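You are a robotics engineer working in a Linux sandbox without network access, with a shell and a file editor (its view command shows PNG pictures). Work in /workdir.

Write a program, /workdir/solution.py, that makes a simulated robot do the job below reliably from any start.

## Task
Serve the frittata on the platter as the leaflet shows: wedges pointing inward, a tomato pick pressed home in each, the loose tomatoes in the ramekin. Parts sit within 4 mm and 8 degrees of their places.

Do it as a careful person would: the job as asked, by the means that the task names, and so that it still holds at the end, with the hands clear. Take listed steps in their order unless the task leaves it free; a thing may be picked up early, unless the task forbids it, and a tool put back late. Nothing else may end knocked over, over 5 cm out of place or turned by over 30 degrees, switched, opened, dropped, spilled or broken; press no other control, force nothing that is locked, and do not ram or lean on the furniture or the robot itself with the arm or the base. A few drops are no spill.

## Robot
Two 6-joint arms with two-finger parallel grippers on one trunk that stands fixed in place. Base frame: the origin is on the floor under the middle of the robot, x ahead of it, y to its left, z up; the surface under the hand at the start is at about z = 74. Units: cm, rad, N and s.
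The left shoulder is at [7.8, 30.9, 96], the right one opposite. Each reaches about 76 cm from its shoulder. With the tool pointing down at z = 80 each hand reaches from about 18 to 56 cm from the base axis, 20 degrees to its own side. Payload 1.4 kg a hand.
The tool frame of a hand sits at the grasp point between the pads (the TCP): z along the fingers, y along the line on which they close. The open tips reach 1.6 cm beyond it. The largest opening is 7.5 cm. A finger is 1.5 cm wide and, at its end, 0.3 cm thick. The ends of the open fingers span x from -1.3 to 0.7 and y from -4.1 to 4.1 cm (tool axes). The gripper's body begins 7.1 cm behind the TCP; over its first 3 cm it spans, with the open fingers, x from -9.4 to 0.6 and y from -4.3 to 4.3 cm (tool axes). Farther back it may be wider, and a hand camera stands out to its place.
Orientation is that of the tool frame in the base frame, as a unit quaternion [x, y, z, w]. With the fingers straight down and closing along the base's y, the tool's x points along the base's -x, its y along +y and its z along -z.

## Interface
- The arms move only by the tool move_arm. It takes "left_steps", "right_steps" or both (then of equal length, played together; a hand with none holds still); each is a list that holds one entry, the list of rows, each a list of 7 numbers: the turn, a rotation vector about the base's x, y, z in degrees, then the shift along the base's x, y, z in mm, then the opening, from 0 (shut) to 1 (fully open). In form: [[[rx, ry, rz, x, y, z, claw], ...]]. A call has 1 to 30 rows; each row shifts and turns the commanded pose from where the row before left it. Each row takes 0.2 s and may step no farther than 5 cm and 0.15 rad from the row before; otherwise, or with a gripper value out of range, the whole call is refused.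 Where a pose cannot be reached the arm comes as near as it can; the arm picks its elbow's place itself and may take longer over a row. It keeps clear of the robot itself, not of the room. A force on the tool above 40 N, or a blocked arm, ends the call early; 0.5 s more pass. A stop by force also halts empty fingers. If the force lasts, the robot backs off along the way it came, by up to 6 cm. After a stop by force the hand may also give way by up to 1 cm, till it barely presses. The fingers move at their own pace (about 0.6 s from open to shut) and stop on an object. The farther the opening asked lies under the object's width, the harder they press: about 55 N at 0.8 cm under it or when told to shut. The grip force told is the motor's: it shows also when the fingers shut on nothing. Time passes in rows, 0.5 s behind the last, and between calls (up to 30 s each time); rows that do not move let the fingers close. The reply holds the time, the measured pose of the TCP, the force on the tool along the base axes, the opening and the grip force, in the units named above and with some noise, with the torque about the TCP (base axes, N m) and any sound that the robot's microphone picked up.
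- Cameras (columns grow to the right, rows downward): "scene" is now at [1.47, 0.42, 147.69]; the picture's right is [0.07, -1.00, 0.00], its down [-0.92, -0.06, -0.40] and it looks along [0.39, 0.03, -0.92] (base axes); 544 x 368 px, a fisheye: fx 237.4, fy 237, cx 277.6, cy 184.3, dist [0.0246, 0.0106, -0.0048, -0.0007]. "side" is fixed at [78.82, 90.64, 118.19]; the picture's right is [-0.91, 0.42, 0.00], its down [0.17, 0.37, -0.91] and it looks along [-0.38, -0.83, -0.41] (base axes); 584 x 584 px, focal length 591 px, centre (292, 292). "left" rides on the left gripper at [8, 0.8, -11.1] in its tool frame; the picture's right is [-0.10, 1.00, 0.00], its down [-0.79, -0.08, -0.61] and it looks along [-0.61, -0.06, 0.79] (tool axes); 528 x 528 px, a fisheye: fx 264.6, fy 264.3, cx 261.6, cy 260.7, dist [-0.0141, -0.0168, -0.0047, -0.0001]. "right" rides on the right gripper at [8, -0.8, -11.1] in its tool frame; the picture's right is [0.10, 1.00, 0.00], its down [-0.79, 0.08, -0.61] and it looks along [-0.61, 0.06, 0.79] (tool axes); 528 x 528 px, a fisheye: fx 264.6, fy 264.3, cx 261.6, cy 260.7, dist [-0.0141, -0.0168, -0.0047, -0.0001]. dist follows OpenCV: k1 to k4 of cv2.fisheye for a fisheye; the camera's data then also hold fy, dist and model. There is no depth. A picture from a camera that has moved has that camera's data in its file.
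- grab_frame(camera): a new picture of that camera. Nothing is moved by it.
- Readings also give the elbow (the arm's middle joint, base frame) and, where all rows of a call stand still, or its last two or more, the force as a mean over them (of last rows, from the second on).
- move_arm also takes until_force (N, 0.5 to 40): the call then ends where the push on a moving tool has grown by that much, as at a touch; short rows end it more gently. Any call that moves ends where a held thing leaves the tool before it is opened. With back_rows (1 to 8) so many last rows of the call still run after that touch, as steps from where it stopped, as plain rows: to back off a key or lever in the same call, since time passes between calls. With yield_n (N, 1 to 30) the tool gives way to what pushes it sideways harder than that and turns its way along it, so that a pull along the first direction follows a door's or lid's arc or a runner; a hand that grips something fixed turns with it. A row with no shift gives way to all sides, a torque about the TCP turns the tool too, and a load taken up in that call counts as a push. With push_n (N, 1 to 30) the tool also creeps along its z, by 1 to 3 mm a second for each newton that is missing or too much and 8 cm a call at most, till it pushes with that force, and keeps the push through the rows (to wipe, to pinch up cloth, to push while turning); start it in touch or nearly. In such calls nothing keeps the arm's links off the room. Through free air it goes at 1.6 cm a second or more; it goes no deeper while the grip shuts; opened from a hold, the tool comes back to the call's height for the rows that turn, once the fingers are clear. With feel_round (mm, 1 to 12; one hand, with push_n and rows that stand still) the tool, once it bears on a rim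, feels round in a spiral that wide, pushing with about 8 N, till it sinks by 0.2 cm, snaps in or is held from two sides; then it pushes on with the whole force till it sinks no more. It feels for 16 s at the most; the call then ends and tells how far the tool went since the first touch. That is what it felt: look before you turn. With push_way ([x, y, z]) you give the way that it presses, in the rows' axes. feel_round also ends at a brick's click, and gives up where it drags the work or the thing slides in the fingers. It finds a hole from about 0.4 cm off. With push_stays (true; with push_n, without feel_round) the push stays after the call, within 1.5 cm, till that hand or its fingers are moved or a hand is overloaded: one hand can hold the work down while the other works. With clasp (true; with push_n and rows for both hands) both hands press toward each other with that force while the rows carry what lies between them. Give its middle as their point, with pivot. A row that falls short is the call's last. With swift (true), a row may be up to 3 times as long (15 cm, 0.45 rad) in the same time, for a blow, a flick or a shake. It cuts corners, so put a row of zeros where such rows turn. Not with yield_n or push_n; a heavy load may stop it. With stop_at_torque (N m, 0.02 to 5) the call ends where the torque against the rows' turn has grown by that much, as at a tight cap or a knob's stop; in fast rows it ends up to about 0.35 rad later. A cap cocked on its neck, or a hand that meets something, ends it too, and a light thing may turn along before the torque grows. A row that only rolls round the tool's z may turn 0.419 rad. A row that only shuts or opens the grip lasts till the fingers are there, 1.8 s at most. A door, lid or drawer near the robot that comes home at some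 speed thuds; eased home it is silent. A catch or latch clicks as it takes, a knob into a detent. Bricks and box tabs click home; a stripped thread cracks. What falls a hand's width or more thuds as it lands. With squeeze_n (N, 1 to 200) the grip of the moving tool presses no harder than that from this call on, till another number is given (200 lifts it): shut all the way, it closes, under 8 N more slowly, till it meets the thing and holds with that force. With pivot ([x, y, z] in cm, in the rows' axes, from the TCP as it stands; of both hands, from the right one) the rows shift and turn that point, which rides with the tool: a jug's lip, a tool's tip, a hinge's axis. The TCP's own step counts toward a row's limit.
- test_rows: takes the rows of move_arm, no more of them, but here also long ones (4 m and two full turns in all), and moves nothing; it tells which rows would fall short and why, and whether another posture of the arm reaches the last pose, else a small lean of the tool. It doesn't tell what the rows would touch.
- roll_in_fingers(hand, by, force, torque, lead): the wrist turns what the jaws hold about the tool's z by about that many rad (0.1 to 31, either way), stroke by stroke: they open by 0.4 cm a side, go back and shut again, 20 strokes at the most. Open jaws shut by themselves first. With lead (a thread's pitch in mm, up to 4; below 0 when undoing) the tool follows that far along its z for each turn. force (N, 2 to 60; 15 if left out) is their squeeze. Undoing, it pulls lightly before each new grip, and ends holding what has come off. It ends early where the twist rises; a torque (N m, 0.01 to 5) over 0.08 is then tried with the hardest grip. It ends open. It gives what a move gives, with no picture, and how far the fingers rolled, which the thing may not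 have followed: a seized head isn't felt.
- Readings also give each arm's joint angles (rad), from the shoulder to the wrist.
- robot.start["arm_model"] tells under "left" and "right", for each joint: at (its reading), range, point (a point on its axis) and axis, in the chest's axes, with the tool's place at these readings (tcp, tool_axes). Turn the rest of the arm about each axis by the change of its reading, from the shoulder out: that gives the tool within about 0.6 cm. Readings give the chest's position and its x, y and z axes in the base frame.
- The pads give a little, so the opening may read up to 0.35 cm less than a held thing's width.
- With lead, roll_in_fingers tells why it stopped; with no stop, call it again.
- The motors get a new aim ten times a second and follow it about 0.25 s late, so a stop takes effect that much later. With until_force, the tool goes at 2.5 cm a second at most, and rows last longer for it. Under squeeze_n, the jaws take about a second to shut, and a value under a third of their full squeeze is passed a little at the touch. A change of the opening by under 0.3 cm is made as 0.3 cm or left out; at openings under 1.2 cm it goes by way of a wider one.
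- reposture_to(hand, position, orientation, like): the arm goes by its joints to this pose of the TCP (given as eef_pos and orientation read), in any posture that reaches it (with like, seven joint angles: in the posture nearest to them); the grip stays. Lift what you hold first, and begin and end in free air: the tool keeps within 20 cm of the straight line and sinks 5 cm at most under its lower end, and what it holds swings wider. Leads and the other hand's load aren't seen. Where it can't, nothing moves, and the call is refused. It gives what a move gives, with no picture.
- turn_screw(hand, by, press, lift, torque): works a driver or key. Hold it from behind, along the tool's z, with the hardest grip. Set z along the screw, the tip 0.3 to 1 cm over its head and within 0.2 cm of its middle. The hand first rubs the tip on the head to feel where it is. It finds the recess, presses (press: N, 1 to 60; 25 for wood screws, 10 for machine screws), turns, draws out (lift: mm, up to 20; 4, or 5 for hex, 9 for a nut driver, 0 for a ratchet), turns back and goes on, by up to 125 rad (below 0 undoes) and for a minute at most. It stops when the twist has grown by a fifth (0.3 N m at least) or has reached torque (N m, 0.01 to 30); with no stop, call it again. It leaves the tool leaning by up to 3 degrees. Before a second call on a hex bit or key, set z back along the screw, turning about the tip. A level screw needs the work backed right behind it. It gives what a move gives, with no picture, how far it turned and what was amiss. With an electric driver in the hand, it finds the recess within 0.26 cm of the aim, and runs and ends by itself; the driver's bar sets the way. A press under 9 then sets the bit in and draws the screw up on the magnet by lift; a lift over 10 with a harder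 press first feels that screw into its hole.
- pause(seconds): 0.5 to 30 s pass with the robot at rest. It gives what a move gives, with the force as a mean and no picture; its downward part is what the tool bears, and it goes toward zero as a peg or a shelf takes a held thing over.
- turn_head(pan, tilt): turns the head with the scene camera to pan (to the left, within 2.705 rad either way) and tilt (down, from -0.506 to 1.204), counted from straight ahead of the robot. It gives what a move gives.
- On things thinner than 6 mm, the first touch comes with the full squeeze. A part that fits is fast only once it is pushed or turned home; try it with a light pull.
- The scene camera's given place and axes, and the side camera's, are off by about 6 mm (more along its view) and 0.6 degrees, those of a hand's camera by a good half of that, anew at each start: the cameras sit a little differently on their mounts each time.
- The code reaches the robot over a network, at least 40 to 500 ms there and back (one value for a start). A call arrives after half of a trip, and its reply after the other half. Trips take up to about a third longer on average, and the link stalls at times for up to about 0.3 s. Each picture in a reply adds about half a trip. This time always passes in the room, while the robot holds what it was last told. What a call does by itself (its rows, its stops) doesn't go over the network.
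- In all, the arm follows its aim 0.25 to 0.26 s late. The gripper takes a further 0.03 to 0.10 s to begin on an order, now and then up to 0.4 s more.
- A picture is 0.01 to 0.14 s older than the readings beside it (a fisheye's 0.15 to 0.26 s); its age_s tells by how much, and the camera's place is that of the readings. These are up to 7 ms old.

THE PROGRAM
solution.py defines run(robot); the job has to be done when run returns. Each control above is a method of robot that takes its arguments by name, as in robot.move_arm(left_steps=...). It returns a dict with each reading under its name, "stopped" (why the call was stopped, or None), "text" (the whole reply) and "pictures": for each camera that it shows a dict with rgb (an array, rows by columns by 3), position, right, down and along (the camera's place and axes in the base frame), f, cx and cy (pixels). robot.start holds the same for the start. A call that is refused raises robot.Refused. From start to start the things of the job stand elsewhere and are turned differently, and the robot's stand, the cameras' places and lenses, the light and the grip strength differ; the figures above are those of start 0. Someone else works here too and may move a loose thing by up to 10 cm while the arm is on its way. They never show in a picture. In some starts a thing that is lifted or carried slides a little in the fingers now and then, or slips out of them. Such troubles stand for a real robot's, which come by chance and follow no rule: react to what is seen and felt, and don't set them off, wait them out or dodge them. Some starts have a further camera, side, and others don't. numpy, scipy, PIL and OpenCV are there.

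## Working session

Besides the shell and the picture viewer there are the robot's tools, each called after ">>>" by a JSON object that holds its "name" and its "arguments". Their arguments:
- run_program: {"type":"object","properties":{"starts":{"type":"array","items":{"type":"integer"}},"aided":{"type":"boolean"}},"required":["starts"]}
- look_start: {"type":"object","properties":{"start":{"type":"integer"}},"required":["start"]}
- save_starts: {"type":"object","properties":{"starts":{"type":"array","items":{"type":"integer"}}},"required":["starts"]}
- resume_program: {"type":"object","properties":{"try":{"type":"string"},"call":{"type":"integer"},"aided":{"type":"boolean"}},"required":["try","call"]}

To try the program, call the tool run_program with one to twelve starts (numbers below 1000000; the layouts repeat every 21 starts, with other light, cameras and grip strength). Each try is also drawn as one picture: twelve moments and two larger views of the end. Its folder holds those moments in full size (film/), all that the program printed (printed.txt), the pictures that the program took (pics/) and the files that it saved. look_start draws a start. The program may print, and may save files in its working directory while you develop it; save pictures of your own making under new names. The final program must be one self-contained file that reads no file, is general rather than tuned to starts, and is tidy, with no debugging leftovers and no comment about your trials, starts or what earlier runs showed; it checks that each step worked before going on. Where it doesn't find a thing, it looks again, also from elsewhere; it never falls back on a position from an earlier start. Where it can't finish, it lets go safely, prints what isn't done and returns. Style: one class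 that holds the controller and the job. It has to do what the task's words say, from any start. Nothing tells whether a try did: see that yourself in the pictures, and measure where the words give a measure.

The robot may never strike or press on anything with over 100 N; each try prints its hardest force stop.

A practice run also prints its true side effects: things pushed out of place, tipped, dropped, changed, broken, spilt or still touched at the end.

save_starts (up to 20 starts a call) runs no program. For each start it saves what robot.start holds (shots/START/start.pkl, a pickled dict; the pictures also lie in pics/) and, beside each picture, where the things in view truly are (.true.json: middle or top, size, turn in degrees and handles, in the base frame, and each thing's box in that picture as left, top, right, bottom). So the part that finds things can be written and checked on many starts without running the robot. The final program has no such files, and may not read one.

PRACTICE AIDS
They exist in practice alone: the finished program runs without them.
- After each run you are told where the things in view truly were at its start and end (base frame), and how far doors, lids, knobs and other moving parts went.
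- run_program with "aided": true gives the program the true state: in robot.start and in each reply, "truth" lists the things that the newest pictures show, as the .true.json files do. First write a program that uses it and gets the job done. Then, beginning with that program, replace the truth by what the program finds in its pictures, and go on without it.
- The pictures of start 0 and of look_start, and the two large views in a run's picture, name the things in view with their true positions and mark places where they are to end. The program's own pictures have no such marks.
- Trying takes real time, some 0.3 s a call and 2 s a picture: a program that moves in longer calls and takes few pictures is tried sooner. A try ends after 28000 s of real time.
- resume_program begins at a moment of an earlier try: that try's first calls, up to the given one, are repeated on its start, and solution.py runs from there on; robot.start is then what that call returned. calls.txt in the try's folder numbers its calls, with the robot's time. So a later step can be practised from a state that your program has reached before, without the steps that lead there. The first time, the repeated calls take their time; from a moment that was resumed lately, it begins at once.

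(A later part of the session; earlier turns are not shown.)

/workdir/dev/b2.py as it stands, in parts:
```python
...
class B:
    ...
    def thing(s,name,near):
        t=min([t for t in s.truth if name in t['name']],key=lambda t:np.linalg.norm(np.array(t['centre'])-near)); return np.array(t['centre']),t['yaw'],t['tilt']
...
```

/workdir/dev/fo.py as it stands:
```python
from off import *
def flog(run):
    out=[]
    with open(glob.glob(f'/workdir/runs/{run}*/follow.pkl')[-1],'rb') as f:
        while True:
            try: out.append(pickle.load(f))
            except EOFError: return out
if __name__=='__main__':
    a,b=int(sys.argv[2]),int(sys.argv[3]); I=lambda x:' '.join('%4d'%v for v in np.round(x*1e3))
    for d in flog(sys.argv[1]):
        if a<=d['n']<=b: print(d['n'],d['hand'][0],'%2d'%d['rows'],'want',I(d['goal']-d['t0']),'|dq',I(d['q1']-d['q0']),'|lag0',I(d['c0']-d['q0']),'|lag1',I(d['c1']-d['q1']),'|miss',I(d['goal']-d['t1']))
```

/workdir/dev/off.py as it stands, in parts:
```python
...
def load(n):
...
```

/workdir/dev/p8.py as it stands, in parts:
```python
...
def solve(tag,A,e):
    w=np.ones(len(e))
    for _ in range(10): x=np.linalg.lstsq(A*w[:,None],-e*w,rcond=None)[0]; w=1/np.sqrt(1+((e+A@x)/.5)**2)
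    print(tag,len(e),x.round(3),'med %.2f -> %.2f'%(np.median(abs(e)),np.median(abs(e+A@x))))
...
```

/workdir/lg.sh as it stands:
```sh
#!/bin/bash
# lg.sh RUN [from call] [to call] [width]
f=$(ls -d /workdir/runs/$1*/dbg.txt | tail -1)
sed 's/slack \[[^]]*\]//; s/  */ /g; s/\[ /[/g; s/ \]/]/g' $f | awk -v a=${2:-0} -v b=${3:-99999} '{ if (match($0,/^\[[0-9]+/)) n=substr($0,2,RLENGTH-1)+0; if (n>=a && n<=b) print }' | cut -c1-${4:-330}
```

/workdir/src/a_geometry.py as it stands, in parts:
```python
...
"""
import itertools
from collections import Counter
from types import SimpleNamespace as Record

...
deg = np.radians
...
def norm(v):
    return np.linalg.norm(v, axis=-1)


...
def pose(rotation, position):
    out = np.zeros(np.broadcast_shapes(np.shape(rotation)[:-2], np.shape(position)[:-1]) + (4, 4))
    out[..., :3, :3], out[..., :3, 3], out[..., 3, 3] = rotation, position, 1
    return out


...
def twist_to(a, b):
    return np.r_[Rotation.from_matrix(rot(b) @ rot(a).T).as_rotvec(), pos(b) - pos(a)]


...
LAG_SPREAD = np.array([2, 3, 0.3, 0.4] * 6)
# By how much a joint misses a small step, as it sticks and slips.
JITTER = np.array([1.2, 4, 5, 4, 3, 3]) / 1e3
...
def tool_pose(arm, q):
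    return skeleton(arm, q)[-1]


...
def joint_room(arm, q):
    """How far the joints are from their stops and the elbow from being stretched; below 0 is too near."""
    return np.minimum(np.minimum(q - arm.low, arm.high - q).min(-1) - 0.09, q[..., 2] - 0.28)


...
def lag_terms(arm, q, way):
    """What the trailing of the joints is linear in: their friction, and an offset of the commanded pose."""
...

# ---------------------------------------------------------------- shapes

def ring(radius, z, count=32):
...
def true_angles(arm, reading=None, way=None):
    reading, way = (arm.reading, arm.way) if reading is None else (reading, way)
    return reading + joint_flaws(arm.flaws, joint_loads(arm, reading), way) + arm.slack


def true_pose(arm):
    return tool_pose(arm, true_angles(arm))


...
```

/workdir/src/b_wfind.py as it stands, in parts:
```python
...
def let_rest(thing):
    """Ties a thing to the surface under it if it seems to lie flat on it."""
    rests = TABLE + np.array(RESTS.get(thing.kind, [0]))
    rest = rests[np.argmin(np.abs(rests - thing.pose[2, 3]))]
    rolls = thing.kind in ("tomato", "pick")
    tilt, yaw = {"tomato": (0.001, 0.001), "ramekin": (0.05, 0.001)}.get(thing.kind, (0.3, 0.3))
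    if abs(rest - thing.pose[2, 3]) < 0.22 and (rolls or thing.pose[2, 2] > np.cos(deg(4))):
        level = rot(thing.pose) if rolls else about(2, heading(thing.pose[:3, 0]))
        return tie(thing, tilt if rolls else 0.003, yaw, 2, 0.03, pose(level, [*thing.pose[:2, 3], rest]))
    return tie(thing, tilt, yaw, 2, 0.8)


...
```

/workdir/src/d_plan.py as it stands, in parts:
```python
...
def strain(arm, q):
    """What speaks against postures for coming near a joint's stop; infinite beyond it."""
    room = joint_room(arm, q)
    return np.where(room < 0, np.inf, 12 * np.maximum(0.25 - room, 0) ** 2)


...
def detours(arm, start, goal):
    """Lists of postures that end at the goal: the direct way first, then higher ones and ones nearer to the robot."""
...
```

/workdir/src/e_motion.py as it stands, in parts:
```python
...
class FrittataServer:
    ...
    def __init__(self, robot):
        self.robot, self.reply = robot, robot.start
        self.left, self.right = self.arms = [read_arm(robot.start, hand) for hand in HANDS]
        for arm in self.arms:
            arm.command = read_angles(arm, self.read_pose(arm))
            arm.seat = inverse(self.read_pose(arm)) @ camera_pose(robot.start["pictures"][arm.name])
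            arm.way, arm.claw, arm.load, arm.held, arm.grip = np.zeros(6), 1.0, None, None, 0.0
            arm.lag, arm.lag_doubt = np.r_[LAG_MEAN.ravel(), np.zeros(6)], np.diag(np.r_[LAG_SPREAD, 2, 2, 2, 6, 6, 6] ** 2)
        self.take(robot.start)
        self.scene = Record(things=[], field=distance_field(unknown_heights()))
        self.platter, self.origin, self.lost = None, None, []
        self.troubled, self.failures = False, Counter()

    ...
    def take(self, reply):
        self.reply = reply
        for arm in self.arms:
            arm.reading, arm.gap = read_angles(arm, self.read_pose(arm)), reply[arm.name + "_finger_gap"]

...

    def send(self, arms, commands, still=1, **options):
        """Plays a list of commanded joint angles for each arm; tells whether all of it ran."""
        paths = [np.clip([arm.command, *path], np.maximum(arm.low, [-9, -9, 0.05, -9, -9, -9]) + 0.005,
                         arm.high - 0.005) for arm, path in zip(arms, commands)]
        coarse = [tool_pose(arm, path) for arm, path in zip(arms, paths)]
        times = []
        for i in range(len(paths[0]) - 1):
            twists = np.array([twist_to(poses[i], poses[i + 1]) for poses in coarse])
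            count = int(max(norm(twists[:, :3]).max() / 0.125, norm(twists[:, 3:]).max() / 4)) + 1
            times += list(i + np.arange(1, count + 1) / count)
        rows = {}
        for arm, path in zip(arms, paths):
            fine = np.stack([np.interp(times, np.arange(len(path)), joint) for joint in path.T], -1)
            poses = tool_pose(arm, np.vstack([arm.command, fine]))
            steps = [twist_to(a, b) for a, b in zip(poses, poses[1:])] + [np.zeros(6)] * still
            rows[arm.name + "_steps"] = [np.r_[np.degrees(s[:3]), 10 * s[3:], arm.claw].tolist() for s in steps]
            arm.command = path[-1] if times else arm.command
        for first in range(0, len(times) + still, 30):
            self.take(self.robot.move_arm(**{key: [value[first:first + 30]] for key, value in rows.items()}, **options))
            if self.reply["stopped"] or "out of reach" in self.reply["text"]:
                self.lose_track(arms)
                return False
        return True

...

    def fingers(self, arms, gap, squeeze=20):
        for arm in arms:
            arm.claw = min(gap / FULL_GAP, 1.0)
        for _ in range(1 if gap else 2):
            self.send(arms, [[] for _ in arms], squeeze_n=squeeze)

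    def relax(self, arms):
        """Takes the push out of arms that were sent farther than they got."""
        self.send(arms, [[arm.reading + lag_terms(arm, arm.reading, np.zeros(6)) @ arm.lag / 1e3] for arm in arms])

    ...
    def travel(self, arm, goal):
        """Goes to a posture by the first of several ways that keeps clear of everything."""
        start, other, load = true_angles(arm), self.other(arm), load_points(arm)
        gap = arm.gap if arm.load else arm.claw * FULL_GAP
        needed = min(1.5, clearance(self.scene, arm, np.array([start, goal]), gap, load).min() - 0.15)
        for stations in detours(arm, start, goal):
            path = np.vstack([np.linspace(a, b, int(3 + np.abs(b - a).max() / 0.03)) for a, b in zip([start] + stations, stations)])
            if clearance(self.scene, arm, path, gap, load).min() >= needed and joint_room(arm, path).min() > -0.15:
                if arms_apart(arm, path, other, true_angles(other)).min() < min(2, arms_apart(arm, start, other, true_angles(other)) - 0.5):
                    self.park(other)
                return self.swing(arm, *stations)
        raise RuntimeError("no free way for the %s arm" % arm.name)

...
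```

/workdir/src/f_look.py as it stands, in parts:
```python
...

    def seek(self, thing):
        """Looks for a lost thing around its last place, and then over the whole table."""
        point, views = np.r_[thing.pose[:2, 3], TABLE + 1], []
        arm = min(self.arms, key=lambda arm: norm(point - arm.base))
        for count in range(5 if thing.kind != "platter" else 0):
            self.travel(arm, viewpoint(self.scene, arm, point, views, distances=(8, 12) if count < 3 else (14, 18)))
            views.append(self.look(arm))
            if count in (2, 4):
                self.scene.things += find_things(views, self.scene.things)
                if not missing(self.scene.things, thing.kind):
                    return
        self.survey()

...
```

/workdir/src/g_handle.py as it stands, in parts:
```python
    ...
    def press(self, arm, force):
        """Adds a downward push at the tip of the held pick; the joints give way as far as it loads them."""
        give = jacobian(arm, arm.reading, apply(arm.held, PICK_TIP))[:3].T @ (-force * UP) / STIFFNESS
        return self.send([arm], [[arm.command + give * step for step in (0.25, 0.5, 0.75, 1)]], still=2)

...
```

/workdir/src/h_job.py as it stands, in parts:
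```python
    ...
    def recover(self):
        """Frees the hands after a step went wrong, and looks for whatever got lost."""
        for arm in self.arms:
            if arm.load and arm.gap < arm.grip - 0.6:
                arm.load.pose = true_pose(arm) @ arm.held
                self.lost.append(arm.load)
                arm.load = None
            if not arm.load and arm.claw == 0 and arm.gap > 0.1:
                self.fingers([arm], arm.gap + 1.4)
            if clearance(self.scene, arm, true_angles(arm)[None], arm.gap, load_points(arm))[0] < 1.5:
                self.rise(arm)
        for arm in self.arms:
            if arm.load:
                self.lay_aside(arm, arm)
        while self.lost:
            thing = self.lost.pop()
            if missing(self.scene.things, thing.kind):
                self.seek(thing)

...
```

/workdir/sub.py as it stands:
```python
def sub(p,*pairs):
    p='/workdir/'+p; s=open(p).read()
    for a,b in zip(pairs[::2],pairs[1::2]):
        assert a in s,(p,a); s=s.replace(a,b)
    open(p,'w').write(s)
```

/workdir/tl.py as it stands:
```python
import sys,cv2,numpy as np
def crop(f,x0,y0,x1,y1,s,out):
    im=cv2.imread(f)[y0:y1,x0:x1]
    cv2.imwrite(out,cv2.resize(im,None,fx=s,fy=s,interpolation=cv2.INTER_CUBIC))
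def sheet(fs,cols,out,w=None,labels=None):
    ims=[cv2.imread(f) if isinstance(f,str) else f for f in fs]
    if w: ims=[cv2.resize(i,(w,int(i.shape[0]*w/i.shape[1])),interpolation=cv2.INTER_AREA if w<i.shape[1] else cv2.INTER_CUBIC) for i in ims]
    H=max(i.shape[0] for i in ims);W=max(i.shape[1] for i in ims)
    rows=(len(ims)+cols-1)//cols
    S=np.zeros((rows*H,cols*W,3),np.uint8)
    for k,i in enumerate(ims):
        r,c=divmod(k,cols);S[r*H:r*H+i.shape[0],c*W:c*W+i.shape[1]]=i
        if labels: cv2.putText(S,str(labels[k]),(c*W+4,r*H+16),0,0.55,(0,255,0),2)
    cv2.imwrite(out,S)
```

```bash
cd /workdir; cat dev/wrap_dev.py; ls dev runs start0 shots | head -150; cat ov.py
```

```text
import pickle, copy, os, json, time, glob, traceback, sys
np.set_printoptions(precision=2, suppress=True, linewidth=220)
DBG = None
def dbg(*a):
    print(*a, file=DBG, flush=True)
class Counting:
    def __init__(s, robot, n): s.r, s.n, s.start, s.Refused, s.truth, s.clock = robot, n, robot.start, robot.Refused, [], 0
    def __getattr__(s, name):
        f = getattr(s.r, name)
        def call(**k):
            r = f(**k); s.n += 1; s.clock = r.get("clock", s.clock)
            if r.get("truth"): s.truth = r["truth"]
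            for ln in r["text"].split("\n"):
                if name != "grab_frame" and not ln.startswith(('clock', 'left_', 'right_', 'chest', 'head pan', 'left joints allow', 'right joints allow', 'stops so far')): dbg('   TEXT', s.n, ln[:200])
            return r
        return call
def yawd(T): return round(float(np.degrees(heading(T[:3, 0]))), 1)
class Dev(FrittataServer):
    def say(s, *a): dbg('[%d %.0fs]' % (s.robot.n, s.robot.clock), *a)
    def truth_of(s, t):
        m = [u for u in s.robot.truth if u['name'].split()[-1] == t.kind]
        if not m: return ''
        u = min(m, key=lambda u: norm(np.array(u['centre']) - pos(t.pose)))
        return 'true %s %s/%s' % (u['centre'], u['yaw'], u['tilt'])
    def overlay(s, view, tag):
        k = 1.5; im = cv2.resize((255 * (view.rgb[..., ::-1] / 255.) ** .75).astype(np.uint8), None, fx=k, fy=k, interpolation=cv2.INTER_CUBIC)
        for t in s.scene.things + [a.load for a in s.arms if a.load]:
            for part in SHAPES[t.kind]:
                P, _ = outline(part, apply(inverse(t.pose), pos(view.eye)))
                for p in project(view, apply(t.pose, P))[::2]: cv2.circle(im, tuple(np.int32((p.clip(-999, 2000) * k - .5) * 16)), 12, (255, 255, 0), -1, cv2.LINE_AA, 4)
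        os.makedirs('ov', exist_ok=True); cv2.imwrite('ov/%04d_%s.jpg' % (s.robot.n, tag), im)
    def observe(s, arm, focus=(), loose=(), *a):
        before = [t.pose for t in focus]; held = arm.held; s.seen = None
        state = copy.deepcopy(dict(arms=s.arms, things=s.scene.things, focus=focus, loose=loose, platter=s.platter))
        try: return super().observe(arm, focus, loose, *a)
        finally:
            v = s.seen; s.overlay(v, arm.name[0])
            os.makedirs('obs', exist_ok=True); pickle.dump((state, arm.name, s.pic, s.robot.truth), open('obs/%04d.pkl' % s.robot.n, 'wb'))
            s.say('  obs', arm.name[0], 'slack', v.slack * 1e3, *['| %s %s %s d%s m%.2f/%d %s' % (t.kind, pos(t.pose), yawd(t.pose), twist_to(b, t.pose) * [57, 57, 57, 1, 1, 1], t.match, t.due, s.truth_of(t)) for t, b in zip(focus, before)],
                  *(['| HELD %s d%s m%.2f/%d b%.0f %s' % (pos(arm.held), twist_to(held, arm.held) * [57, 57, 57, 1, 1, 1], arm.load.match, arm.load.due, np.degrees(tip_angle(arm.held)), s.truth_of(arm.load))] if arm.load else []))
    def look(s, arm):
        s.pic = s.robot.grab_frame(camera=arm.name)["pictures"][arm.name]; s.seen = make_view(s.pic, arm, s.other(arm)); arm.reading = s.seen.reading; return s.seen
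    def follow(s, arms, paths, touching=False, **k):
        pre = [dict(hand=a.name, n=s.robot.n, q0=a.reading, c0=a.command, w0=a.way, t0=true_angles(a), goal=np.array(p)[-1], rows=len(p), touching=touching) for a, p in zip(arms, paths)]
        try: super().follow(arms, paths, touching, **k)
        finally:
            with open('follow.pkl', 'ab') as f:
                for a, d in zip(arms, pre): pickle.dump(dict(d, q1=a.reading, c1=a.command, w1=a.way, t1=true_angles(a), F=s.reply[a.name + '_ft_force'], loads=joint_loads(a, a.reading)), f)
    def settle(s, arm, goal, *a, **k):
        n = s.robot.n; super().settle(arm, goal, *a, **k); p = a[1] if len(a) > 1 else PAD; s.say('  settle', arm.name[0], s.robot.n - n, apply(goal, p) - apply(true_pose(arm), p))
    def fingers(s, arms, gap, squeeze=20):
        super().fingers(arms, gap, squeeze); s.say('  fingers %.1f' % gap, [(a.gap, s.reply[a.name + '_gripper_force']) for a in arms])
    def press(s, arm, force):
        r = super().press(arm, force); s.say('  press', s.reply[arm.name + '_ft_force'], apply(true_pose(arm), pos(arm.held))); return r
    def take_up(s, g):
        R = rot(g.tool) @ DOWNWARD; bank = np.arcsin(R[2, 1]); yaw = heading(R[:, 1]) - np.pi / 2; m = (about(2, yaw) @ about(0, bank)).T @ R
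        s.say('TAKE', g.arm.name, g.thing.kind, pos(g.thing.pose), 'gap %.1f cost %.1f' % (g.gap, g.cost), 'ybt', np.degrees([wrap(yaw), bank, np.arctan2(m[2, 0], m[0, 0])]).round(), 'at', apply(inverse(g.thing.pose) @ g.tool, PAD)); super().take_up(g)
    def choose_release(s, arm, places):
        r = super().choose_release(arm, places); s.say('  release', pos(r.frame), yawd(r.frame), 'gap %.1f cost %.1f' % (r.gap, r.cost)); return r
    def follow_pinches(s, grips):
        super().follow_pinches(grips); s.say('  pinches', pos(s.platter.pose), yawd(s.platter.pose), [(a.gap, s.reply[a.name + '_ft_force']) for a in s.arms])
    def save(s):
        for a in s.arms: a.seen = None
        d = {k: v for k, v in vars(s).items() if k not in ('robot', 'seen', 'pic', 'reply')}; d['scene'] = Record(things=s.scene.things, field=None); d['reply'] = {k: v for k, v in s.reply.items() if k != 'pictures'}
        if getattr(s, 'field_id', None) != id(s.scene.field):
            s.field_id = id(s.scene.field); s.field_file = d['field_file'] = os.path.abspath('field%d.npy' % s.robot.n); np.save(s.field_file, s.scene.field.astype(np.float16))
        os.makedirs('ck', exist_ok=True); pickle.dump((s.robot.n, d), open('ck/%04d.pkl' % s.robot.n, 'wb'))
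for name in ('pivot', 'pierce', 'turn_platter', 'shove', 'topple', 'seek', 'survey', 'recover', 'lay_aside', 'set_down', 'park'):
    def make(name):
        def f(s, *a, **k):
            s.say(name.upper()); return getattr(FrittataServer, name)(s, *a, **k)
        return f
    setattr(Dev, name, make(name))
def run(robot):
    global DBG
    DBG = open('dbg.txt', 'w'); cfg = json.load(open('/workdir/dev/cfg.json')); t0 = time.time()
    if robot.start['clock'] > 0.5:
        n, d = pickle.load(open(cfg['resume'], 'rb')); s = Dev.__new__(Dev); vars(s).update(d); s.robot = Counting(robot, n)
        s.scene.field = np.load(s.field_file).astype(np.float32); s.field_id = id(s.scene.field)
    else:
        s = Dev(Counting(robot, 0)); s.begin(); s.say('found', {k: len(s.all(k)) for k in COUNTS}, pos(s.platter.pose), yawd(s.platter.pose))
    import builtins; old = builtins.print
    def both(*a, **k):
        if 'file' not in k: s.say('PRINT', *a)
        old(*a, **k)
    globals()['print'] = both
    try:
        if cfg.get('script'): exec(open(cfg["script"]).read(), dict(globals(), s=s))
        else:
            for i in range(cfg.get('steps', 200)):
                s.save(); s.say('STEP', i, {k: len(s.all(k, home=True)) for k in ORDER}, 'real %.0f' % (time.time() - t0))
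                if not s.step(): break
                if sum(s.failures.values()) > cfg.get('fails', 99): break
        s.save()
    except Exception:
        dbg(traceback.format_exc()); old(traceback.format_exc()[-700:])
    old('calls', s.robot.n, {k: len(s.all(k, home=True)) for k in ORDER}, 'real %.0f' % (time.time() - t0))
dev:
M0.pkl
__pycache__
a1.py
b1.py
b2.py
base0.py
cal_005_start0.pkl
cal_005_start2.pkl
cfg.json
f1.py
f2.py
f3.py
fl0.pkl
fl1.pkl
fl10.pkl
fl2.pkl
fl3.pkl
fl4.pkl
fl5.pkl
fl6.pkl
fl7.pkl
fl8.pkl
fl9.pkl
fls.py
fo.py
fo2.py
g1.py
g2.py
g3.py
g4.py
geo.py
h0.npy
h1.npy
h10.npy
h11.npy
h12.npy
h13.npy
h14.npy
h15.npy
h16.npy
h17.npy
h18.npy
h19.npy
h2.npy
h3.npy
h4.npy
h5.npy
h6.npy
h7.npy
h8.npy
h9.npy
kin.py
leaf1.npy
leaf2.npy
lib.py
m1.pkl
m1.py
m2.py
o1.py
o2.py
o3.py
o4.py
occ28.npy
occ9.npy
off.py
p1.py
p10.py
p11.py
p12.py
p2.py
p3.py
p4.py
p5.py
p6.py
p7.py
p8.py
p9.py
s1.py
s2.py
sv.py
t1.py
t2.py
t3.py
t4.py
t5.py
t6.py
t7.py
t8.py
t9.py
truecam.py
vis0.py
vis1.py
w0.pkl
w1.pkl
w10.pkl
w11.pkl
w12.pkl
w13.pkl
w14.pkl
w15.pkl
w16.pkl
w17.pkl
w18.pkl
w19.pkl
w2.pkl
w3.pkl
w4.pkl
w5.pkl
w6.pkl
w7.pkl
w8.pkl
w9.pkl
wrap_dev.py
wrap_survey.py

runs:
002_start1
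003_start0
004_start0
005_start0
005_start2
006_start0
007_start0
008_start0
008_start2
009_start0
010_start0
011_start0
012_start0
012_start4
013_start1
013_start10
013_start2
013_start3
013_start5
013_start6
013_start7
013_start8
013_start9
014_start11
014_start12
014_start13
014_start14
014_start15
014_start16
014_start17
014_start18
014_start19
015_start0
import sys,glob,cv2
from tl import sheet
run=sorted(glob.glob('runs/%s*'%sys.argv[1]))[-1]; o=dict(x.split('=') for x in sys.argv[2:] if '=' in x); ns=[int(x) for x in sys.argv[2:] if '=' not in x]
fs=[f for n in ns for f in glob.glob(run+'/ov/%04d_*'%n)]; x0,y0,x1,y1=eval(o.get('c','(100,40,700,640)'))
sheet([cv2.imread(f)[y0:y1,x0:x1] for f in fs],int(o.get('n',3)),'v/a.png',w=int(o.get('w',500)),labels=[f.split('/')[-1][:-4] for f in fs])
```

View /workdir/start0/pics/000_scene.png

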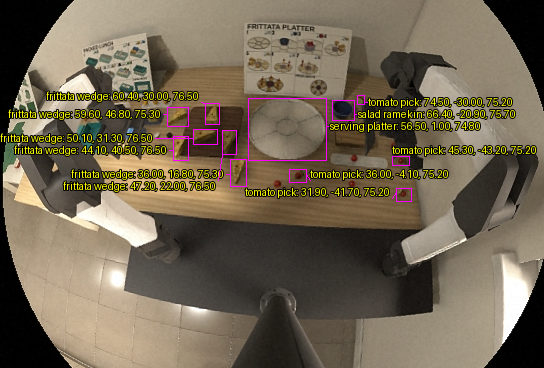

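```bash
cd /workdir; ls v | head -80; cat dev/g4.py dev/p5.py dev/fo2.py dev/off.py; ./lg.sh 019 | grep -v "release\|SET_DOWN\|STEP" | head -60
```

```text
a.png
b.png
c.png
top0.png
top1.png
top10.png
top11.png
top12.png
top13.png
top14.png
top15.png
top16.png
top17.png
top18.png
top19.png
top2.png
top3.png
top4.png
top5.png
top6.png
top7.png
top8.png
top9.png
from off import *
from g1 import ybt
def world(n):
    arms,views,things,T=pickle.load(open(f'/workdir/dev/w{n}.pkl','rb')); H=np.load(f'/workdir/dev/h{n}.npy')[-len(MAP):]; H[:10]=H[10]
    for t in things: t.home=False
    for a in arms: a.slack=np.zeros(6); a.load=None
    pl=things[0]; pl.pose=pose(np.eye(3),pos(pl.pose))
    return arms,Record(field=distance_field(H),things=things)
if __name__=='__main__':
  for n in map(int,sys.argv[1:]):
    arms,scene=world(n); L,R=arms; pl=scene.things[0]; t0=time.time(); out=[]
    for t in scene.things:
        if t.kind in FIXTURES: continue
        arm=L if t.kind=='wedge' else R
        places={'wedge':Record(frames=slots(pl)[2:3],costs=[0]),'ramekin':ramekin_places(pl)}.get(t.kind)
        p=None if on_its_side(t) else plan_grasp(scene,arm,t,places); s='%s%.1f'%(t.kind[0],p.cost) if p else t.kind[0]+'-'
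        if not p or p.cost>5:
            p=plan_grasp(scene,arm,t,spare_places(scene,arm,arm,t)); s+='/S%.1f'%p.cost if p else '/S-'
            if not p and t.kind=='wedge':
                p=plan_shove(scene,arm,t); s+='/P%.1f'%p.cost if p else '/P-'
            if not p or p.cost>8: s+='(%.0f,%.0f)'%tuple(pos(t.pose)[:2])
        out.append(s)
    t1=time.time()
    g=plan_turn(scene,arms,pl,turning(pl,pos(pl.pose),SECTOR,np.linspace(0,1,5)))
    print(n,'%.0fs'%(t1-t0),' '.join(out),'| turn %.0fs'%(time.time()-t1),g and [(round(np.degrees(heading(pos(x)))%360),ybt(rot(x),a,apply(pl.pose,pos(x)))) for a,x in zip(arms,g)],flush=True)
from off import *
def reload(n):
    arms,views,things,T=pickle.load(open(f'/workdir/dev/w{n}.pkl','rb'))
    for v in views:
        red, green, blue = cv2.split(np.log(cv2.GaussianBlur(v.rgb.astype(np.float32), (0, 0), 0.7) + 4)); v.colour=cv2.merge([(red + green) / 2 - blue, red - green, (red + green + blue) / 3])
    return arms,views,things,T
def stat(tag,arms,views,S):
    e=np.concatenate([misses(s)[0][s.strength>.1] for *_,s in S]); sl=np.array([v.slack for v in views])
    print(tag,'med %.3f'%np.median(abs(e)),'slack',np.sqrt((sl**2).mean(0))*1e3,'chi',((sl/JOINT_SLACK)**2).sum().round(0),[(((a.flaws-FLAW_MEAN)/FLAW_SPREAD)**2).sum().round(0) for a in arms])
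    for a in arms: print('    ',np.round(a.flaws*np.r_[[1e3]*21,[10]*6],1).tolist())
if __name__=='__main__':
  for n in (4,10,2):
    arms,views,things,T=reload(n); use=[t for t in things if t.kind in('platter','tomato','pick','ramekin') or t.kind=='wedge' and t.match>.75]; oth=[t for t in things if not any(t is u for u in use)]
    for r in range(2): S=adjust(views,use,(1,1),oth,arms=arms)
    print(n,pos(things[0].pose)); stat('free',arms,views,S)
    for t in T:
        k=t['name'].split()[-1]; c=np.array(t['centre'])-UP*{'platter':.8,'ramekin':1.7}.get(k,0); m=[th for th in use if th.kind==k and norm(pos(th.pose)-c)<3.6]
        if m: th=min(m,key=lambda th:norm(pos(th.pose)-c)); th.anchor=pose(rot(th.pose),c); th.hold[3:,3:]=np.eye(3)/.002**2
    from lib import *
    S=adjust(views,use,(1.5,1,1,1),oth,arms=arms); stat('true',arms,views,S)
from fo import *
D=[d for r in sys.argv[1:] for d in flog(r) if d['rows']>=5 and 'loads' in d]
W=np.array([d['goal']-d['t0'] for d in D])*1e3; M=np.array([d['goal']-d['t1'] for d in D])*1e3; w0=np.array([d['w0'] for d in D]); small=np.abs(W).max(1)<20
for name,sel in (('small',small),('mid',~small&(np.abs(W).max(1)<200)),('big',np.abs(W).max(1)>=200)):
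  print(name,sel.sum())
  for tag,f in (('idle',lambda j:abs(W[:,j])<=2),('same',lambda j:(abs(W[:,j])>2)&(np.sign(W[:,j])==w0[:,j])),('rev ',lambda j:(abs(W[:,j])>2)&(np.sign(W[:,j])!=w0[:,j]))):
    out=[]
    for j in range(6):
        m=sel&f(j); e=M[m,j]*np.sign(W[m,j]) if tag!='idle' else (M-W)[m,j]
        out.append('%5.1f+-%4.1f(%3d)'%(e.mean(),e.std(),m.sum()) if m.sum() else ' '*16)
    print(' ',tag,*out)
import sys,glob,pickle,json,time,copy; sys.path.insert(0,'/workdir'); sys.path.insert(0,'/workdir/dev')
from lib import *
from tl import sheet
np.set_printoptions(precision=2,suppress=True,linewidth=200)
def load(n):
    f=sorted(glob.glob(f'/workdir/runs/01[2-5]_start{n}/log.pkl'))[-1]; D=pickle.load(open(f,'rb'))
    arms=[read_arm(D['start'],h) for h in HANDS]; views=[]; truth=[]
    for d in D['log']:
        for a,st in zip(arms,d['arms']): vars(a).update({k:st[k] for k in('seat','reading','way','gap')})
        i=HANDS.index(d['hand']); views.append(make_view(d['pic'],arms[i],arms[1-i])); truth+=d.get('truth') or []
    for f in glob.glob(f'/workdir/shots/{n}/pics/*.true.json'): truth+=json.load(open(f))['things']
    T=[]
    for t in truth:
        if not any(norm(np.array(t['centre'])-u['centre'])<1 and t['name']==u['name'] for u in T): T.append(t)
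    return D,arms,views,T
def gam(rgb): return (255*(np.clip(rgb[...,::-1],0,255)/255.)**.75).astype(np.uint8)
def ortho(views,z=0,res=.15,med=True,box=(16,90,-64,70)):
    P=np.stack(np.meshgrid(np.arange(box[1],box[0],-res),np.arange(box[3],box[2],-res),[TABLE+z],indexing='ij'),-1)[:,:,0]; S=0;W=1e-9
    for v in views:
        px,seen=in_sight(v,P); d=P-pos(v.eye); w=(seen*(-d[...,2]/norm(d)**3*1e3)**2)[...,None]; S=S+w*sample(v.rgb,px); W=W+w
    return gam(S/W)
def draw(v,things=(),sight=(),k=2,mask=True):
    im=cv2.resize(gam(v.rgb),None,fx=k,fy=k,interpolation=cv2.INTER_CUBIC)
    if mask:
        m=cv2.resize((v.depth<1e3).astype(np.uint8),im.shape[1::-1],interpolation=0); im[cv2.morphologyEx(m,cv2.MORPH_GRADIENT,np.ones((2,2)))>0]=(255,0,255)
    for part,T in parts_of(things):
        P,_=outline(part,apply(inverse(T),pos(v.eye))); cv2.polylines(im,[np.int32((project(v,apply(T,P)).clip(-2000,2000)*k-.5)*16)],True,(255,255,0),1,cv2.LINE_AA,4)
    for *_,s in sight:
        if s.view is v:
            for g,st,e in zip(s.pixels,s.strength,misses(s)[0]): cv2.circle(im,tuple(np.int32((g*k-.5)*16)),20,(0,255,0) if st>.08 and abs(e)<1.2 else (0,0,255),-1,cv2.LINE_AA,4)
    return im

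def topview(views,things,z=1.9,res=.12,box=(16,86,-60,56)):
    im=ortho(views,z,res,box=box)
    for t in things:
        for part in SHAPES[t.kind]:
            P=apply(t.pose,part.points); uv=np.c_[(box[3]-P[:,1]),(box[1]-P[:,0])]/res; cv2.polylines(im,[cv2.convexHull(np.int32(uv*16))],True,(255,255,0) if t.pose[2,2]>.98 or t.kind!='wedge' else (0,0,255),1,cv2.LINE_AA,4)
        cv2.putText(im,'%.2f'%t.match,(int((box[3]-t.pose[1,3])/res)+8,int((box[1]-t.pose[0,3])/res)-8),0,.4,(255,0,0),1,cv2.LINE_AA)
    return im
[48 0s] TAKE right ramekin [66.41 -21.42 73.95] gap 2.6 cost 0.0 ybt [60. -15. 23.] at [-3.79 -0.38 2.19]
[50 125s] obs r | ramekin [66.33 -21.71 73.99] -35.7 d[-0.12 -0.05 -0. -0.08 -0.28 0.04] m0.81/81 true [66.4, -20.9, 75.7] -93.0/0
[51 129s] settle r 1 [0.03 -0.1 0.13]
[55 138s] settle r 4 [-0.16 0.03 -0.66]
[57 142s] fingers 0.0 [(0.31, 26.3)]
[58 142s] obs r | ramekin [66.57 -22.24 73.99] -35.7 d[-0.01 -0.04 0. 0.24 -0.53 0.] m0.88/68 true [66.8, -21.2, 75.9] -95.0/2
 TEXT 59 stopped in row 6 (right hand): the held thing left the tool; the commanded pose is now the measured one
[59 146s] PRINT trying again: stopped in row 6 (right hand): the held thing left the tool; the commanded pose is now the measured one
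[59 146s] RECOVER
[59 146s] LAY_ASIDE
[62 154s] obs r | HELD [1.56 -3.19 4.46] d[-0.31 0.09 0.1 -0. -0.01 -0.] m0.00/69 b23 true [66.4, -21.4, 75.7] -93.0/0
[65 162s] settle r 2 [0.09 0.06 0.12]
[66 165s] settle r 0 [-0.08 0.07 -0.03]
[67 166s] fingers 1.9 [(1.88, 0.0)]
[69 168s] obs r | ramekin [33.08 -14.07 73.89] 23.6 d[0. 0. 0. 0. 0. 0.] m0.04/81 true [66.4, -21.4, 75.7] -93.0/0
[69 168s] PRINT trying again: the ramekin is not where it was
[69 168s] RECOVER
[70 172s] SEEK
[76 184s] TAKE right ramekin [67.23 -21.67 73.72] gap 2.6 cost 0.0 ybt [75. -15. 22.] at [-3.73 0.93 2.12]
[78 191s] obs r | ramekin [66.8 -21.94 73.4] -0.0 d[-0.08 0.21 0. -0.43 -0.27 -0.32] m0.72/81 true [66.4, -21.4, 75.7] -93.0/0
[80 197s] settle r 2 [-0.16 -0.02 -0.75]
 TEXT 81 stopped in row 7 (right hand): the force on the tool passed its limit at 40 N (the readings are from after the stop); the commanded pose is now the measured one
[81 199s] PRINT trying again: stopped in row 7 (right hand): the force on the tool passed its limit at 40 N (the readings are from after the stop); the commanded pose is now the measured one
[81 199s] RECOVER
[82 202s] TAKE right ramekin [66.8 -21.94 73.4] gap 2.6 cost 1.5 ybt [60. -15. 23.] at [-3.36 1.85 2.14]
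[84 204s] obs r | ramekin [66.65 -22.2 73.57] 0.0 d[0.8 -1.68 0. -0.14 -0.26 0.17] m0.79/81 true [66.6, -21.4, 75.7] -94.0/0
[86 210s] settle r 2 [0.03 -0.01 0.39]
[90 220s] settle r 4 [-0.08 -0.06 0.3]
[92 223s] fingers 0.0 [(0.42, 17.9)]
[93 223s] obs r | ramekin [66.58 -22.16 74.01] 0.0 d[0.64 -0.16 0. -0.08 0.03 0.45] m0.89/62 true [66.7, -21.6, 75.9] -95.0/3
[97 236s] obs r | platter [56.46 0.48 74.] 0.3 d[-0.06 -0.32 0.25 -0.11 -0.07 0.01] m0.84/64 true [56.5, 1.0, 74.8] -90.0/0 | HELD [1.27 -3.11 3.36] d[-1.2 1.02 -1.28 0.27 0.09 0.19] m0.90/62 b25 true [56.1, 0.7, 79.5] -75.0/2
[99 239s] obs r | platter [56.45 0.49 74.] 0.4 d[0. 0. 0.1 -0.01 0. -0.] m0.76/67 true [56.5, 1.0, 74.8] -90.0/0 | HELD [1.27 -3.06 3.43] d[1.38 -0.58 0.34 -0.01 0.05 0.07] m0.81/64 b24 true [56.2, 0.8, 77.5] -76.0/2
[101 245s] settle r 2 [-0.05 -0.19 -0.13]
[105 254s] settle r 3 [-0.06 -0.08 -0.37]
[106 256s] fingers 2.2 [(2.21, 0.0)]
[108 258s] obs r | platter [56.49 0.54 74.] -0.2 d[0. -0. -0.63 0.04 0.05 -0.] m0.93/76 true [56.5, 1.0, 74.8] -90.0/0 | ramekin [56.66 0.4 74.82] 20.9 d[-0.21 0.43 0. 0.15 -0.16 -0.25] m0.81/67 true [56.6, 1.0, 76.5] -74.0/0
[108 258s] TAKE right tomato [32.54 2.32 75.24] gap 3.9 cost 0.0 ybt [140. 0. 15.] at [0. 0. -0.]
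[110 264s] obs r | tomato [32.41 2.46 75.19] -53.4 d[0. 0. -0. -0.13 0.14 -0.05] m1.00/36 true [32.6, 2.7, 75.2] 36.0/0
[112 270s] settle r 2 [-0.04 0.03 0.06]
[116 279s] settle r 4 [0.28 0.22 0.39]
[118 283s] fingers 0.0 [(2.04, 5.5)]
[119 283s] obs r | tomato [32.06 2.17 75.19] -53.4 d[0. -0. 0. -0.35 -0.28 -0.] m1.00/18 true [32.2, 2.4, 75.3] 35.0/17
[122 292s] obs r | ramekin [56.66 0.4 74.82] 20.9 d[0. 0. 0. 0. 0. 0.] m0.67/69 true [56.6, 1.0, 76.5] -74.0/0 | HELD [-0.09 -0.14 0.78] d[0. -0. 0. 0.04 0.01 0.04] m0.89/18 b-7 true [56.7, 2.2, 82.5] -21.0/41
[124 296s] obs r | ramekin [56.66 0.4 74.82] 20.9 d[0. 0. 0. 0. 0. 0.] m0.60/47 true [56.6, 1.0, 76.5] -74.0/0 | HELD [-0.13 -0.15 0.81] d[-0. 0.01 -0. -0.05 -0.01 0.03] m0.89/18 b-7 true [56.5, 2.4, 79.4] -21.0/41
[126 302s] settle r 2 [0.04 -0.02 -0.07]
[129 309s] settle r 2 [0.01 0.01 0.06]
[130 310s] fingers 3.2 [(3.25, 0.1)]
[132 313s] obs r | ramekin [56.66 0.4 74.82] 20.9 d[0. 0. 0. 0. 0. 0.] m0.69/71 true [56.6, 1.0, 76.5] -74.0/0 | tomato [56.61 1.63 76.38] -89.9 d[0. 0. -0. -0.04 -0.51 -0.01] m0.97/36 true [56.5, 2.1, 76.3] -20.0/41
[132 313s] TAKE right tomato [44.05 -24.33 75.88] gap 3.9 cost 0.3 ybt [-50. 0. 0.] at [-0. 0. -0.]
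[135 324s] obs r | tomato [43.94 -24.32 75.98] 38.0 d[-0. -0. 0. -0.11 0.01 0.1] m1.00/36 true [44.0, -23.8, 75.8] 71.0/31
[136 328s] settle r 1 [0.1 0.09 0.17]
[140 337s] settle r 4 [-0.09 0.09 0.17]
[142 340s] fingers 0.0 [(2.3, 2.7)]
[143 340s] obs r | tomato [43.8 -24.4 75.98] 38.0 d[0. -0. 0. -0.14 -0.08 -0.] m1.00/24 true [44.0, -23.8, 75.8] 71.0/31
[146 349s] obs r | ramekin [56.66 0.4 74.82] 20.9 d[0. 0. 0. 0. 0. 0.] m0.72/78 true [56.6, 1.0, 76.5] -74.0/0 | HELD [0.18 -0.15 0.87] d[0. 0. 0. -0.02 0.02 0.1] m1.00/24 b5 true [58.7, 0.6, 81.8] 90.0/67
[148 354s] obs r | ramekin [56.66 0.4 74.82] 20.9 d[0. 0. 0. 0. 0. 0.] m0.78/51 true [56.6, 1.0, 76.5] -74.0/0 | HELD [0.19 -0.11 0.91] d[0. 0. 0. 0. 0.04 0.04] m0.92/24 b5 true [58.3, 0.4, 78.8] 90.0/67
[149 357s] settle r 1 [0.1 0.09 0.1]
[150 359s] settle r 0 [0.03 0.11 0.14]
[151 360s] fingers 3.0 [(3.0, 0.1)]
[153 363s] obs r | ramekin [56.66 0.4 74.82] 20.9 d[0. 0. 0. 0. 0. 0.] m0.77/73 true [56.5, 0.9, 76.5] -73.0/0 | tomato [58.68 -0.31 76.39] 63.0 d[0. 0. 0. 0.36 -0.14 0.] m1.00/33 true [58.5, 0.2, 76.4] 91.0/67
```

```bash
cd /workdir; grep -h "TEXT" runs/*/dbg.txt | sed 's/TEXT [0-9]*//; s/[0-9.]\+/N/g' | sort | uniq -c | sort -rn | head -20; grep -h "out of reach" runs/*/dbg.txt | head -5; cat dev/fo.py
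```

```text
      2     stopped in row N (left hand): the held thing left the tool; the commanded pose is now the measured one
      2     right hand out of reach, approached as far as the arm can: row N (row N: the arm can't take that pose from this posture; short by N cm and N rad)
      1     stopped in row N (right hand): the held thing left the tool; the commanded pose is now the measured one
      1     stopped in row N (right hand): the force on the tool passed its limit at N N (the readings are from after the stop); the commanded pose is now the measured one
   TEXT 192 right hand out of reach, approached as far as the arm can: row 1 (row 1: the arm can't take that pose from this posture; short by 0.0 cm and 0.07 rad)
   TEXT 193 right hand out of reach, approached as far as the arm can: row 3 (row 3: the arm can't take that pose from this posture; short by 1.1 cm and 0.0 rad)
[193 459s] PRINT trying again: a pose was out of reach
from off import *
def flog(run):
    out=[]
    with open(glob.glob(f'/workdir/runs/{run}*/follow.pkl')[-1],'rb') as f:
        while True:
            try: out.append(pickle.load(f))
            except EOFError: return out
if __name__=='__main__':
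    a,b=int(sys.argv[2]),int(sys.argv[3]); I=lambda x:' '.join('%4d'%v for v in np.round(x*1e3))
    for d in flog(sys.argv[1]):
        if a<=d['n']<=b: print(d['n'],d['hand'][0],'%2d'%d['rows'],'want',I(d['goal']-d['t0']),'|dq',I(d['q1']-d['q0']),'|lag0',I(d['c0']-d['q0']),'|lag1',I(d['c1']-d['q1']),'|miss',I(d['goal']-d['t1']))
```

```bash
cd /workdir; grep -l "out of reach" runs/*/dbg.txt; cd dev; python fo.py 019 183 195; cd ..; ./lg.sh 019 180 200 | grep -v "release\|SET_DOWN\|STEP"; grep -n "^19[0-3]" runs/019*/calls.txt | cut -c1-400
```

```text
runs/019_start0/dbg.txt
183 r 16 want  753   61 -248  -28  192  487 |dq  763   44 -214  -63  197  487 |lag0   -3  -38  -41   33   13   11 |lag1    3   54  -68   15   13   19 |miss   -3   20  -34   28   -5    0
185 r  6 want   -3   20   82  -89   -1   -1 |dq  -11   21   75  -85    5    9 |lag0    3   52  -66   14   16   20 |lag1   -4   44  -20    0   11   11 |miss    2   -2    6   -3   -5   -9
187 r  6 want    0   19    0   -9    0  -11 |dq   -1   27   -3   -1    5  -16 |lag0   -5   43  -17   -1   14   13 |lag1   -3   34  -14   -7    9  -13 |miss    1   -8    3   -7   -5   -2
188 r  6 want    0    0  -11    0    0    5 |dq    0   15  -48   11    0   15 |lag0   -3   34  -14   -7    9  -13 |lag1   -3   19   -9  -17    9   16 |miss    0  -16   38  -11    0   -3
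189 r  6 want    3  -31   96  -63   -8   -4 |dq    9  -44  120  -75  -11  -12 |lag0   -3   19   -9  -17    9   16 |lag1    7  -36   -9   -9  -21  -10 |miss    0   11  -25   12    1    1
190 r  6 want    0    0    0   -9    0    0 |dq    1    3   -6   -7    1   -1 |lag0    7  -36   -9   -9  -21  -10 |lag1    6  -38   -2  -23  -22  -10 |miss   -1   -3    6   -1   -1    1
192 r  6 want    0  -24 -132  155    0    0 |dq   -1   44 -411  253    0    3 |lag0    0    0    0    0    0    0 |lag1    0    0    0    0    0    0 |miss    1  -68  281  -93    0   -3
[181 433s] fingers 0.0 [(2.21, 7.5)]
[182 433s] obs r | tomato [57.95 -43.44 75.18] 23.2 d[-0. -0. 0. -0.16 0.01 0.] m1.00/19 true [58.0, -42.7, 75.2] -22.0/1
[185 442s] obs r | ramekin [56.66 0.4 74.82] 20.9 d[0. 0. 0. 0. 0. 0.] m0.79/77 true [56.5, 0.9, 76.5] -73.0/0 | HELD [-0.04 -0.13 0.67] d[0. -0. 0. 0.01 0.02 0.03] m1.00/20 b26 true [54.7, 1.2, 82.9] 48.0/2
[187 445s] obs r | ramekin [56.66 0.4 74.82] 20.9 d[0. 0. 0. 0. 0. 0.] m0.74/50 true [56.5, 0.9, 76.5] -73.0/0 | HELD [-0.01 -0.11 0.66] d[0. -0. 0. 0.03 0.02 -0.01] m1.00/20 b26 true [54.9, 0.9, 79.9] 48.0/2
[189 451s] settle r 2 [-0.39 -0.23 -0.16]
[191 456s] settle r 1 [-0.06 -0.09 0.01]
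 TEXT 192 right hand out of reach, approached as far as the arm can: row 1 (row 1: the arm can't take that pose from this posture; short by 0.0 cm and 0.07 rad)
[192 458s] fingers 3.4 [(3.39, 0.2)]
 TEXT 193 right hand out of reach, approached as far as the arm can: row 3 (row 3: the arm can't take that pose from this posture; short by 1.1 cm and 0.0 rad)
[193 459s] PRINT trying again: a pose was out of reach
[193 459s] RECOVER
[193 459s] TAKE right tomato [54.97 0.5 78.09] gap 3.9 cost 2.4 ybt [0. 0. 30.] at [-0. -0. -0.]
[193 459s] PRINT trying again: no free way for the right arm
[193 459s] RECOVER
[193 459s] TAKE right tomato [54.97 0.5 78.09] gap 3.9 cost 3.9 ybt [0. 0. 30.] at [-0. -0. -0.]
[193 459s] PRINT trying again: no free way for the right arm
190:190 453.3 s move_arm
191:191 455.7 s move_arm
192:192 457.6 s move_arm
193:193 459.2 s move_arm
```

```bash
cd /workdir/dev; python -c "
from fo import *
for d in flog('019'):
    if d['n'] in (53,54,114,115,183,190,192): print(d['n'],d['q1'],d['c1'])
arms,views,things,T=pickle.load(open('w0.pkl','rb'))
for a in arms: print(a.low,a.high,a.links,a.tcp,a.base)
"
```

```text
53 [0.2  1.15 0.68 0.89 0.14 0.89] [0.19 1.17 0.7  0.87 0.16 0.9 ]
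54 [0.2  1.12 0.7  0.88 0.13 0.86] [0.2  1.09 0.7  0.87 0.12 0.85]
114 [0.88 0.82 1.31 1.05 0.26 1.58] [0.88 0.84 1.32 1.08 0.25 1.6 ]
115 [0.88 0.82 1.32 1.05 0.26 1.56] [0.88 0.78 1.32 1.08 0.25 1.55]
183 [ 0.63  1.19  0.35  1.22 -0.36 -0.7 ] [ 0.63  1.24  0.28  1.23 -0.35 -0.68]
190 [ 0.63  1.21  0.48  1.06 -0.37 -0.7 ] [ 0.63  1.17  0.48  1.04 -0.39 -0.71]
192 [ 0.62  1.26  0.07  1.31 -0.37 -0.7 ] [ 0.62  1.26  0.07  1.31 -0.37 -0.7 ]
[-3.02 -1.54 -0.21 -1.3  -1.54 -2.06] [2.58 2.06 2.81 1.78 1.54 2.06] [np.float64(1.9945779999999995), np.float64(26.401018919731108), np.float64(25.227756539177246), np.float64(7.399323870308733)] [ 4.4   0.   16.63] [ 6. 30. 96.]
[-2.58 -1.54 -0.21 -1.3  -1.54 -2.06] [3.02 2.06 2.81 1.78 1.54 2.06] [np.float64(1.9946880000000007), np.float64(26.405147225493753), np.float64(25.22348707058562), np.float64(7.396681462177841)] [ 4.39 -0.   16.64] [  6. -30.  96.]
```

```bash
cd /workdir; cp -r src src_bak1; python - <<'E'
from sub import sub
sub('src/a_geometry.py','import itertools\n','import itertools\nimport re\n',
'''# ---------------------------------------------------------------- shapes
''','''def command_for(arm, reading, way=np.zeros(6)):
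    """The command that drags the joints this way to a reading; with no way, the one under which they rest there."""
    return reading + lag_terms(arm, reading, way) @ arm.lag / 1e3


# ---------------------------------------------------------------- shapes
''')
sub('src/d_plan.py','''    """What speaks against postures for coming near a joint's stop; infinite beyond it."""
    room = joint_room(arm, q)
    return np.where(room < 0, np.inf, 12 * np.maximum(0.25 - room, 0) ** 2)''',
'''    """What speaks against postures for coming near a joint's stop or the end of the reach; infinite beyond it."""
    room = joint_room(arm, q)
    return np.where(room < 0, np.inf, 12 * np.maximum(0.25 - room, 0) ** 2 + 5 * np.maximum(0.8 - q[..., 2], 0) ** 2)''')
s=open('src/e_motion.py').read()
a=s.index('    def send(self'); b=s.index('    def fingers(self')
s=s[:a]+'''    def send(self, arms, commands, **options):
        """Plays a list of commanded joint angles for each arm; tells whether all of it ran."""
        paths = [np.clip([arm.command, *path], np.maximum(arm.low, [-9, -9, 0.05, -9, -9, -9]) + 0.005,
                         arm.high - 0.005) for arm, path in zip(arms, commands)]
        coarse, times = [tool_pose(arm, path) for arm, path in zip(arms, paths)], [0]
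        for i in range(len(paths[0]) - 1):
            twists = np.array([twist_to(poses[i], poses[i + 1]) for poses in coarse])
            count = int(max(norm(twists[:, :3]).max() / 0.125, norm(twists[:, 3:]).max() / 4)) + 1
            times += list(i + np.arange(1, count + 1) / count)
        paths = [np.stack([np.interp(times, np.arange(len(path)), joint) for joint in path.T], -1) for path in paths]
        for first in range(0, len(times) - 1, 30):
            rows = {}
            for arm, path in zip(arms, paths):
                poses = tool_pose(arm, np.vstack([arm.command, path[first + 1:first + 31]]))
                rows[arm.name + "_steps"] = [[np.r_[np.degrees(step[:3]), 10 * step[3:], arm.claw].tolist()
                                              for step in map(twist_to, poses, poses[1:])]]
            self.take(self.robot.move_arm(**rows, **options))
            short = re.search(r"out of reach.*?row (\\d+)", self.reply["text"])
            for arm, path in zip(arms, paths):
                arm.command = path[first:first + 31][int(short[1]) if short else -1]
                arm.lag_doubt[24:, 24:] += OFFSET_DOUBT * bool(short)
            if self.reply["stopped"]:
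                self.take_stop()
            if self.reply["stopped"] or short:
                return False
        return True

    def take_stop(self):
        """After a stop the robot counts its rows from where the hands are."""
        for arm in self.arms:
            arm.command, arm.lag[24:] = arm.reading, 0
            arm.lag_doubt[24:], arm.lag_doubt[:, 24:] = 0, 0
            arm.lag_doubt[24:, 24:] = OFFSET_DOUBT
            if arm.load and "(%s hand): the held thing left" % arm.name in self.reply["stopped"]:
                self.lose_load(arm)

    def follow(self, arms, paths, touching=False, **options):
        """Leads the arms through true joint angles, with commands that allow for their flaws and their friction.

        At the end the joints are eased, or else the next jolt would make them slip on.
        """
        commands, ways = [], []
        for arm, path in zip(arms, paths):
            at, way, steps = true_angles(arm), np.zeros(6), []
            for goal in path:
                moving = np.abs(goal - at) > 0.002
                way, at = np.where(moving, np.sign(goal - at), way), np.where(moving, goal, at)
                reading = at
                for _ in range(2):
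                    reading = reading + at - true_angles(arm, reading, np.where(way, way, arm.way))
                steps.append(command_for(arm, reading, way))
            commands.append(steps + steps[-1:] * 3 + [command_for(arm, reading)])
            ways.append(way)
        arrived = self.send(arms, commands, **options)
        for arm, way, steps in zip(arms, ways, commands):
            arm.way = np.where(way, way, arm.way)
            if arrived and not touching and way.any():
                self.learn_lag(arm, steps[-2], way)
        if not arrived:
            raise RuntimeError(self.reply["stopped"] or "a pose was out of reach")

    @staticmethod
    def learn_lag(arm, command, way):
        """A Kalman step on how far the joints that moved trail their command."""
        terms = lag_terms(arm, arm.reading, way)[way != 0]
        surprise = (command - arm.reading)[way != 0] * 1e3 - terms @ arm.lag
        arm.lag_doubt[24:, 24:] += np.diag([0.02] * 3 + [0.3] * 3)
        spread = terms @ arm.lag_doubt @ terms.T + 6 * np.eye(len(terms))
        if surprise @ np.linalg.solve(spread, surprise) > 60:
            arm.lag_doubt[24:, 24:] += np.diag([20] * 3 + [50] * 3) ** 2
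            spread = terms @ arm.lag_doubt @ terms.T + 6 * np.eye(len(terms))
        gain = arm.lag_doubt @ terms.T @ np.linalg.inv(spread)
        arm.lag += gain @ surprise
        arm.lag_doubt -= gain @ terms @ arm.lag_doubt

'''+s[b:]
open('src/e_motion.py','w').write(s)
sub('src/e_motion.py','''            self.send(arms, [[] for _ in arms], squeeze_n=squeeze)''','''            self.send(arms, [[arm.command] for arm in arms], squeeze_n=squeeze)''',
'''[[arm.reading + lag_terms(arm, arm.reading, np.zeros(6)) @ arm.lag / 1e3] for arm in arms]''','''[[command_for(arm, arm.reading)] * 2 for arm in arms]''',
'''np.diag(np.r_[LAG_SPREAD, 2, 2, 2, 6, 6, 6] ** 2)''','''np.diag(np.r_[LAG_SPREAD ** 2, np.diag(OFFSET_DOUBT)])''',
'''        for stations in detours(arm, start, goal):''','''        room = min(-0.15, joint_room(arm, start) - 0.02)
        for stations in detours(arm, start, goal):''','joint_room(arm, path).min() > -0.15','joint_room(arm, path).min() > room')
sub('src/a_geometry.py','''# By how much a joint misses''','''# How well the commanded pose is known after the robot has set it to the measured one, in (mm, mrad) squared.
OFFSET_DOUBT = np.diag([2.0, 2, 2, 6, 6, 6]) ** 2
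# By how much a joint misses''')
sub('src/g_handle.py','''for step in (0.25, 0.5, 0.75, 1)]], still=2)''','''for step in (0.25, 0.5, 0.75, 1, 1, 1)]])''')
sub('src/f_look.py','''    def seek(self, thing):''','''    def lose_load(self, arm):
        arm.load.pose = true_pose(arm) @ arm.held
        self.lost.append(arm.load)
        arm.load = None

    def seek(self, thing):''')
sub('src/h_job.py','''            if arm.load and arm.gap < arm.grip - 0.6:
                arm.load.pose = true_pose(arm) @ arm.held
                self.lost.append(arm.load)
                arm.load = None
''','''            if arm.load and arm.gap < 0.4 * arm.grip:
                self.lose_load(arm)
''')
sub('src/b_wfind.py','''    if abs(rest - thing.pose[2, 3]) < 0.22 and (rolls or thing.pose[2, 2] > np.cos(deg(4))):''',
'''    near = abs(rest - max(thing.pose[2, 3], rests[0])) < (0.4 if thing.kind == "ramekin" else 0.22)
    if near and (rolls or thing.pose[2, 2] > np.cos(deg(4))):''')
E
echo '{"steps":200,"fails":5}' > dev/cfg.json; ./mk.sh dev
```

```text
2039 solution.py
```

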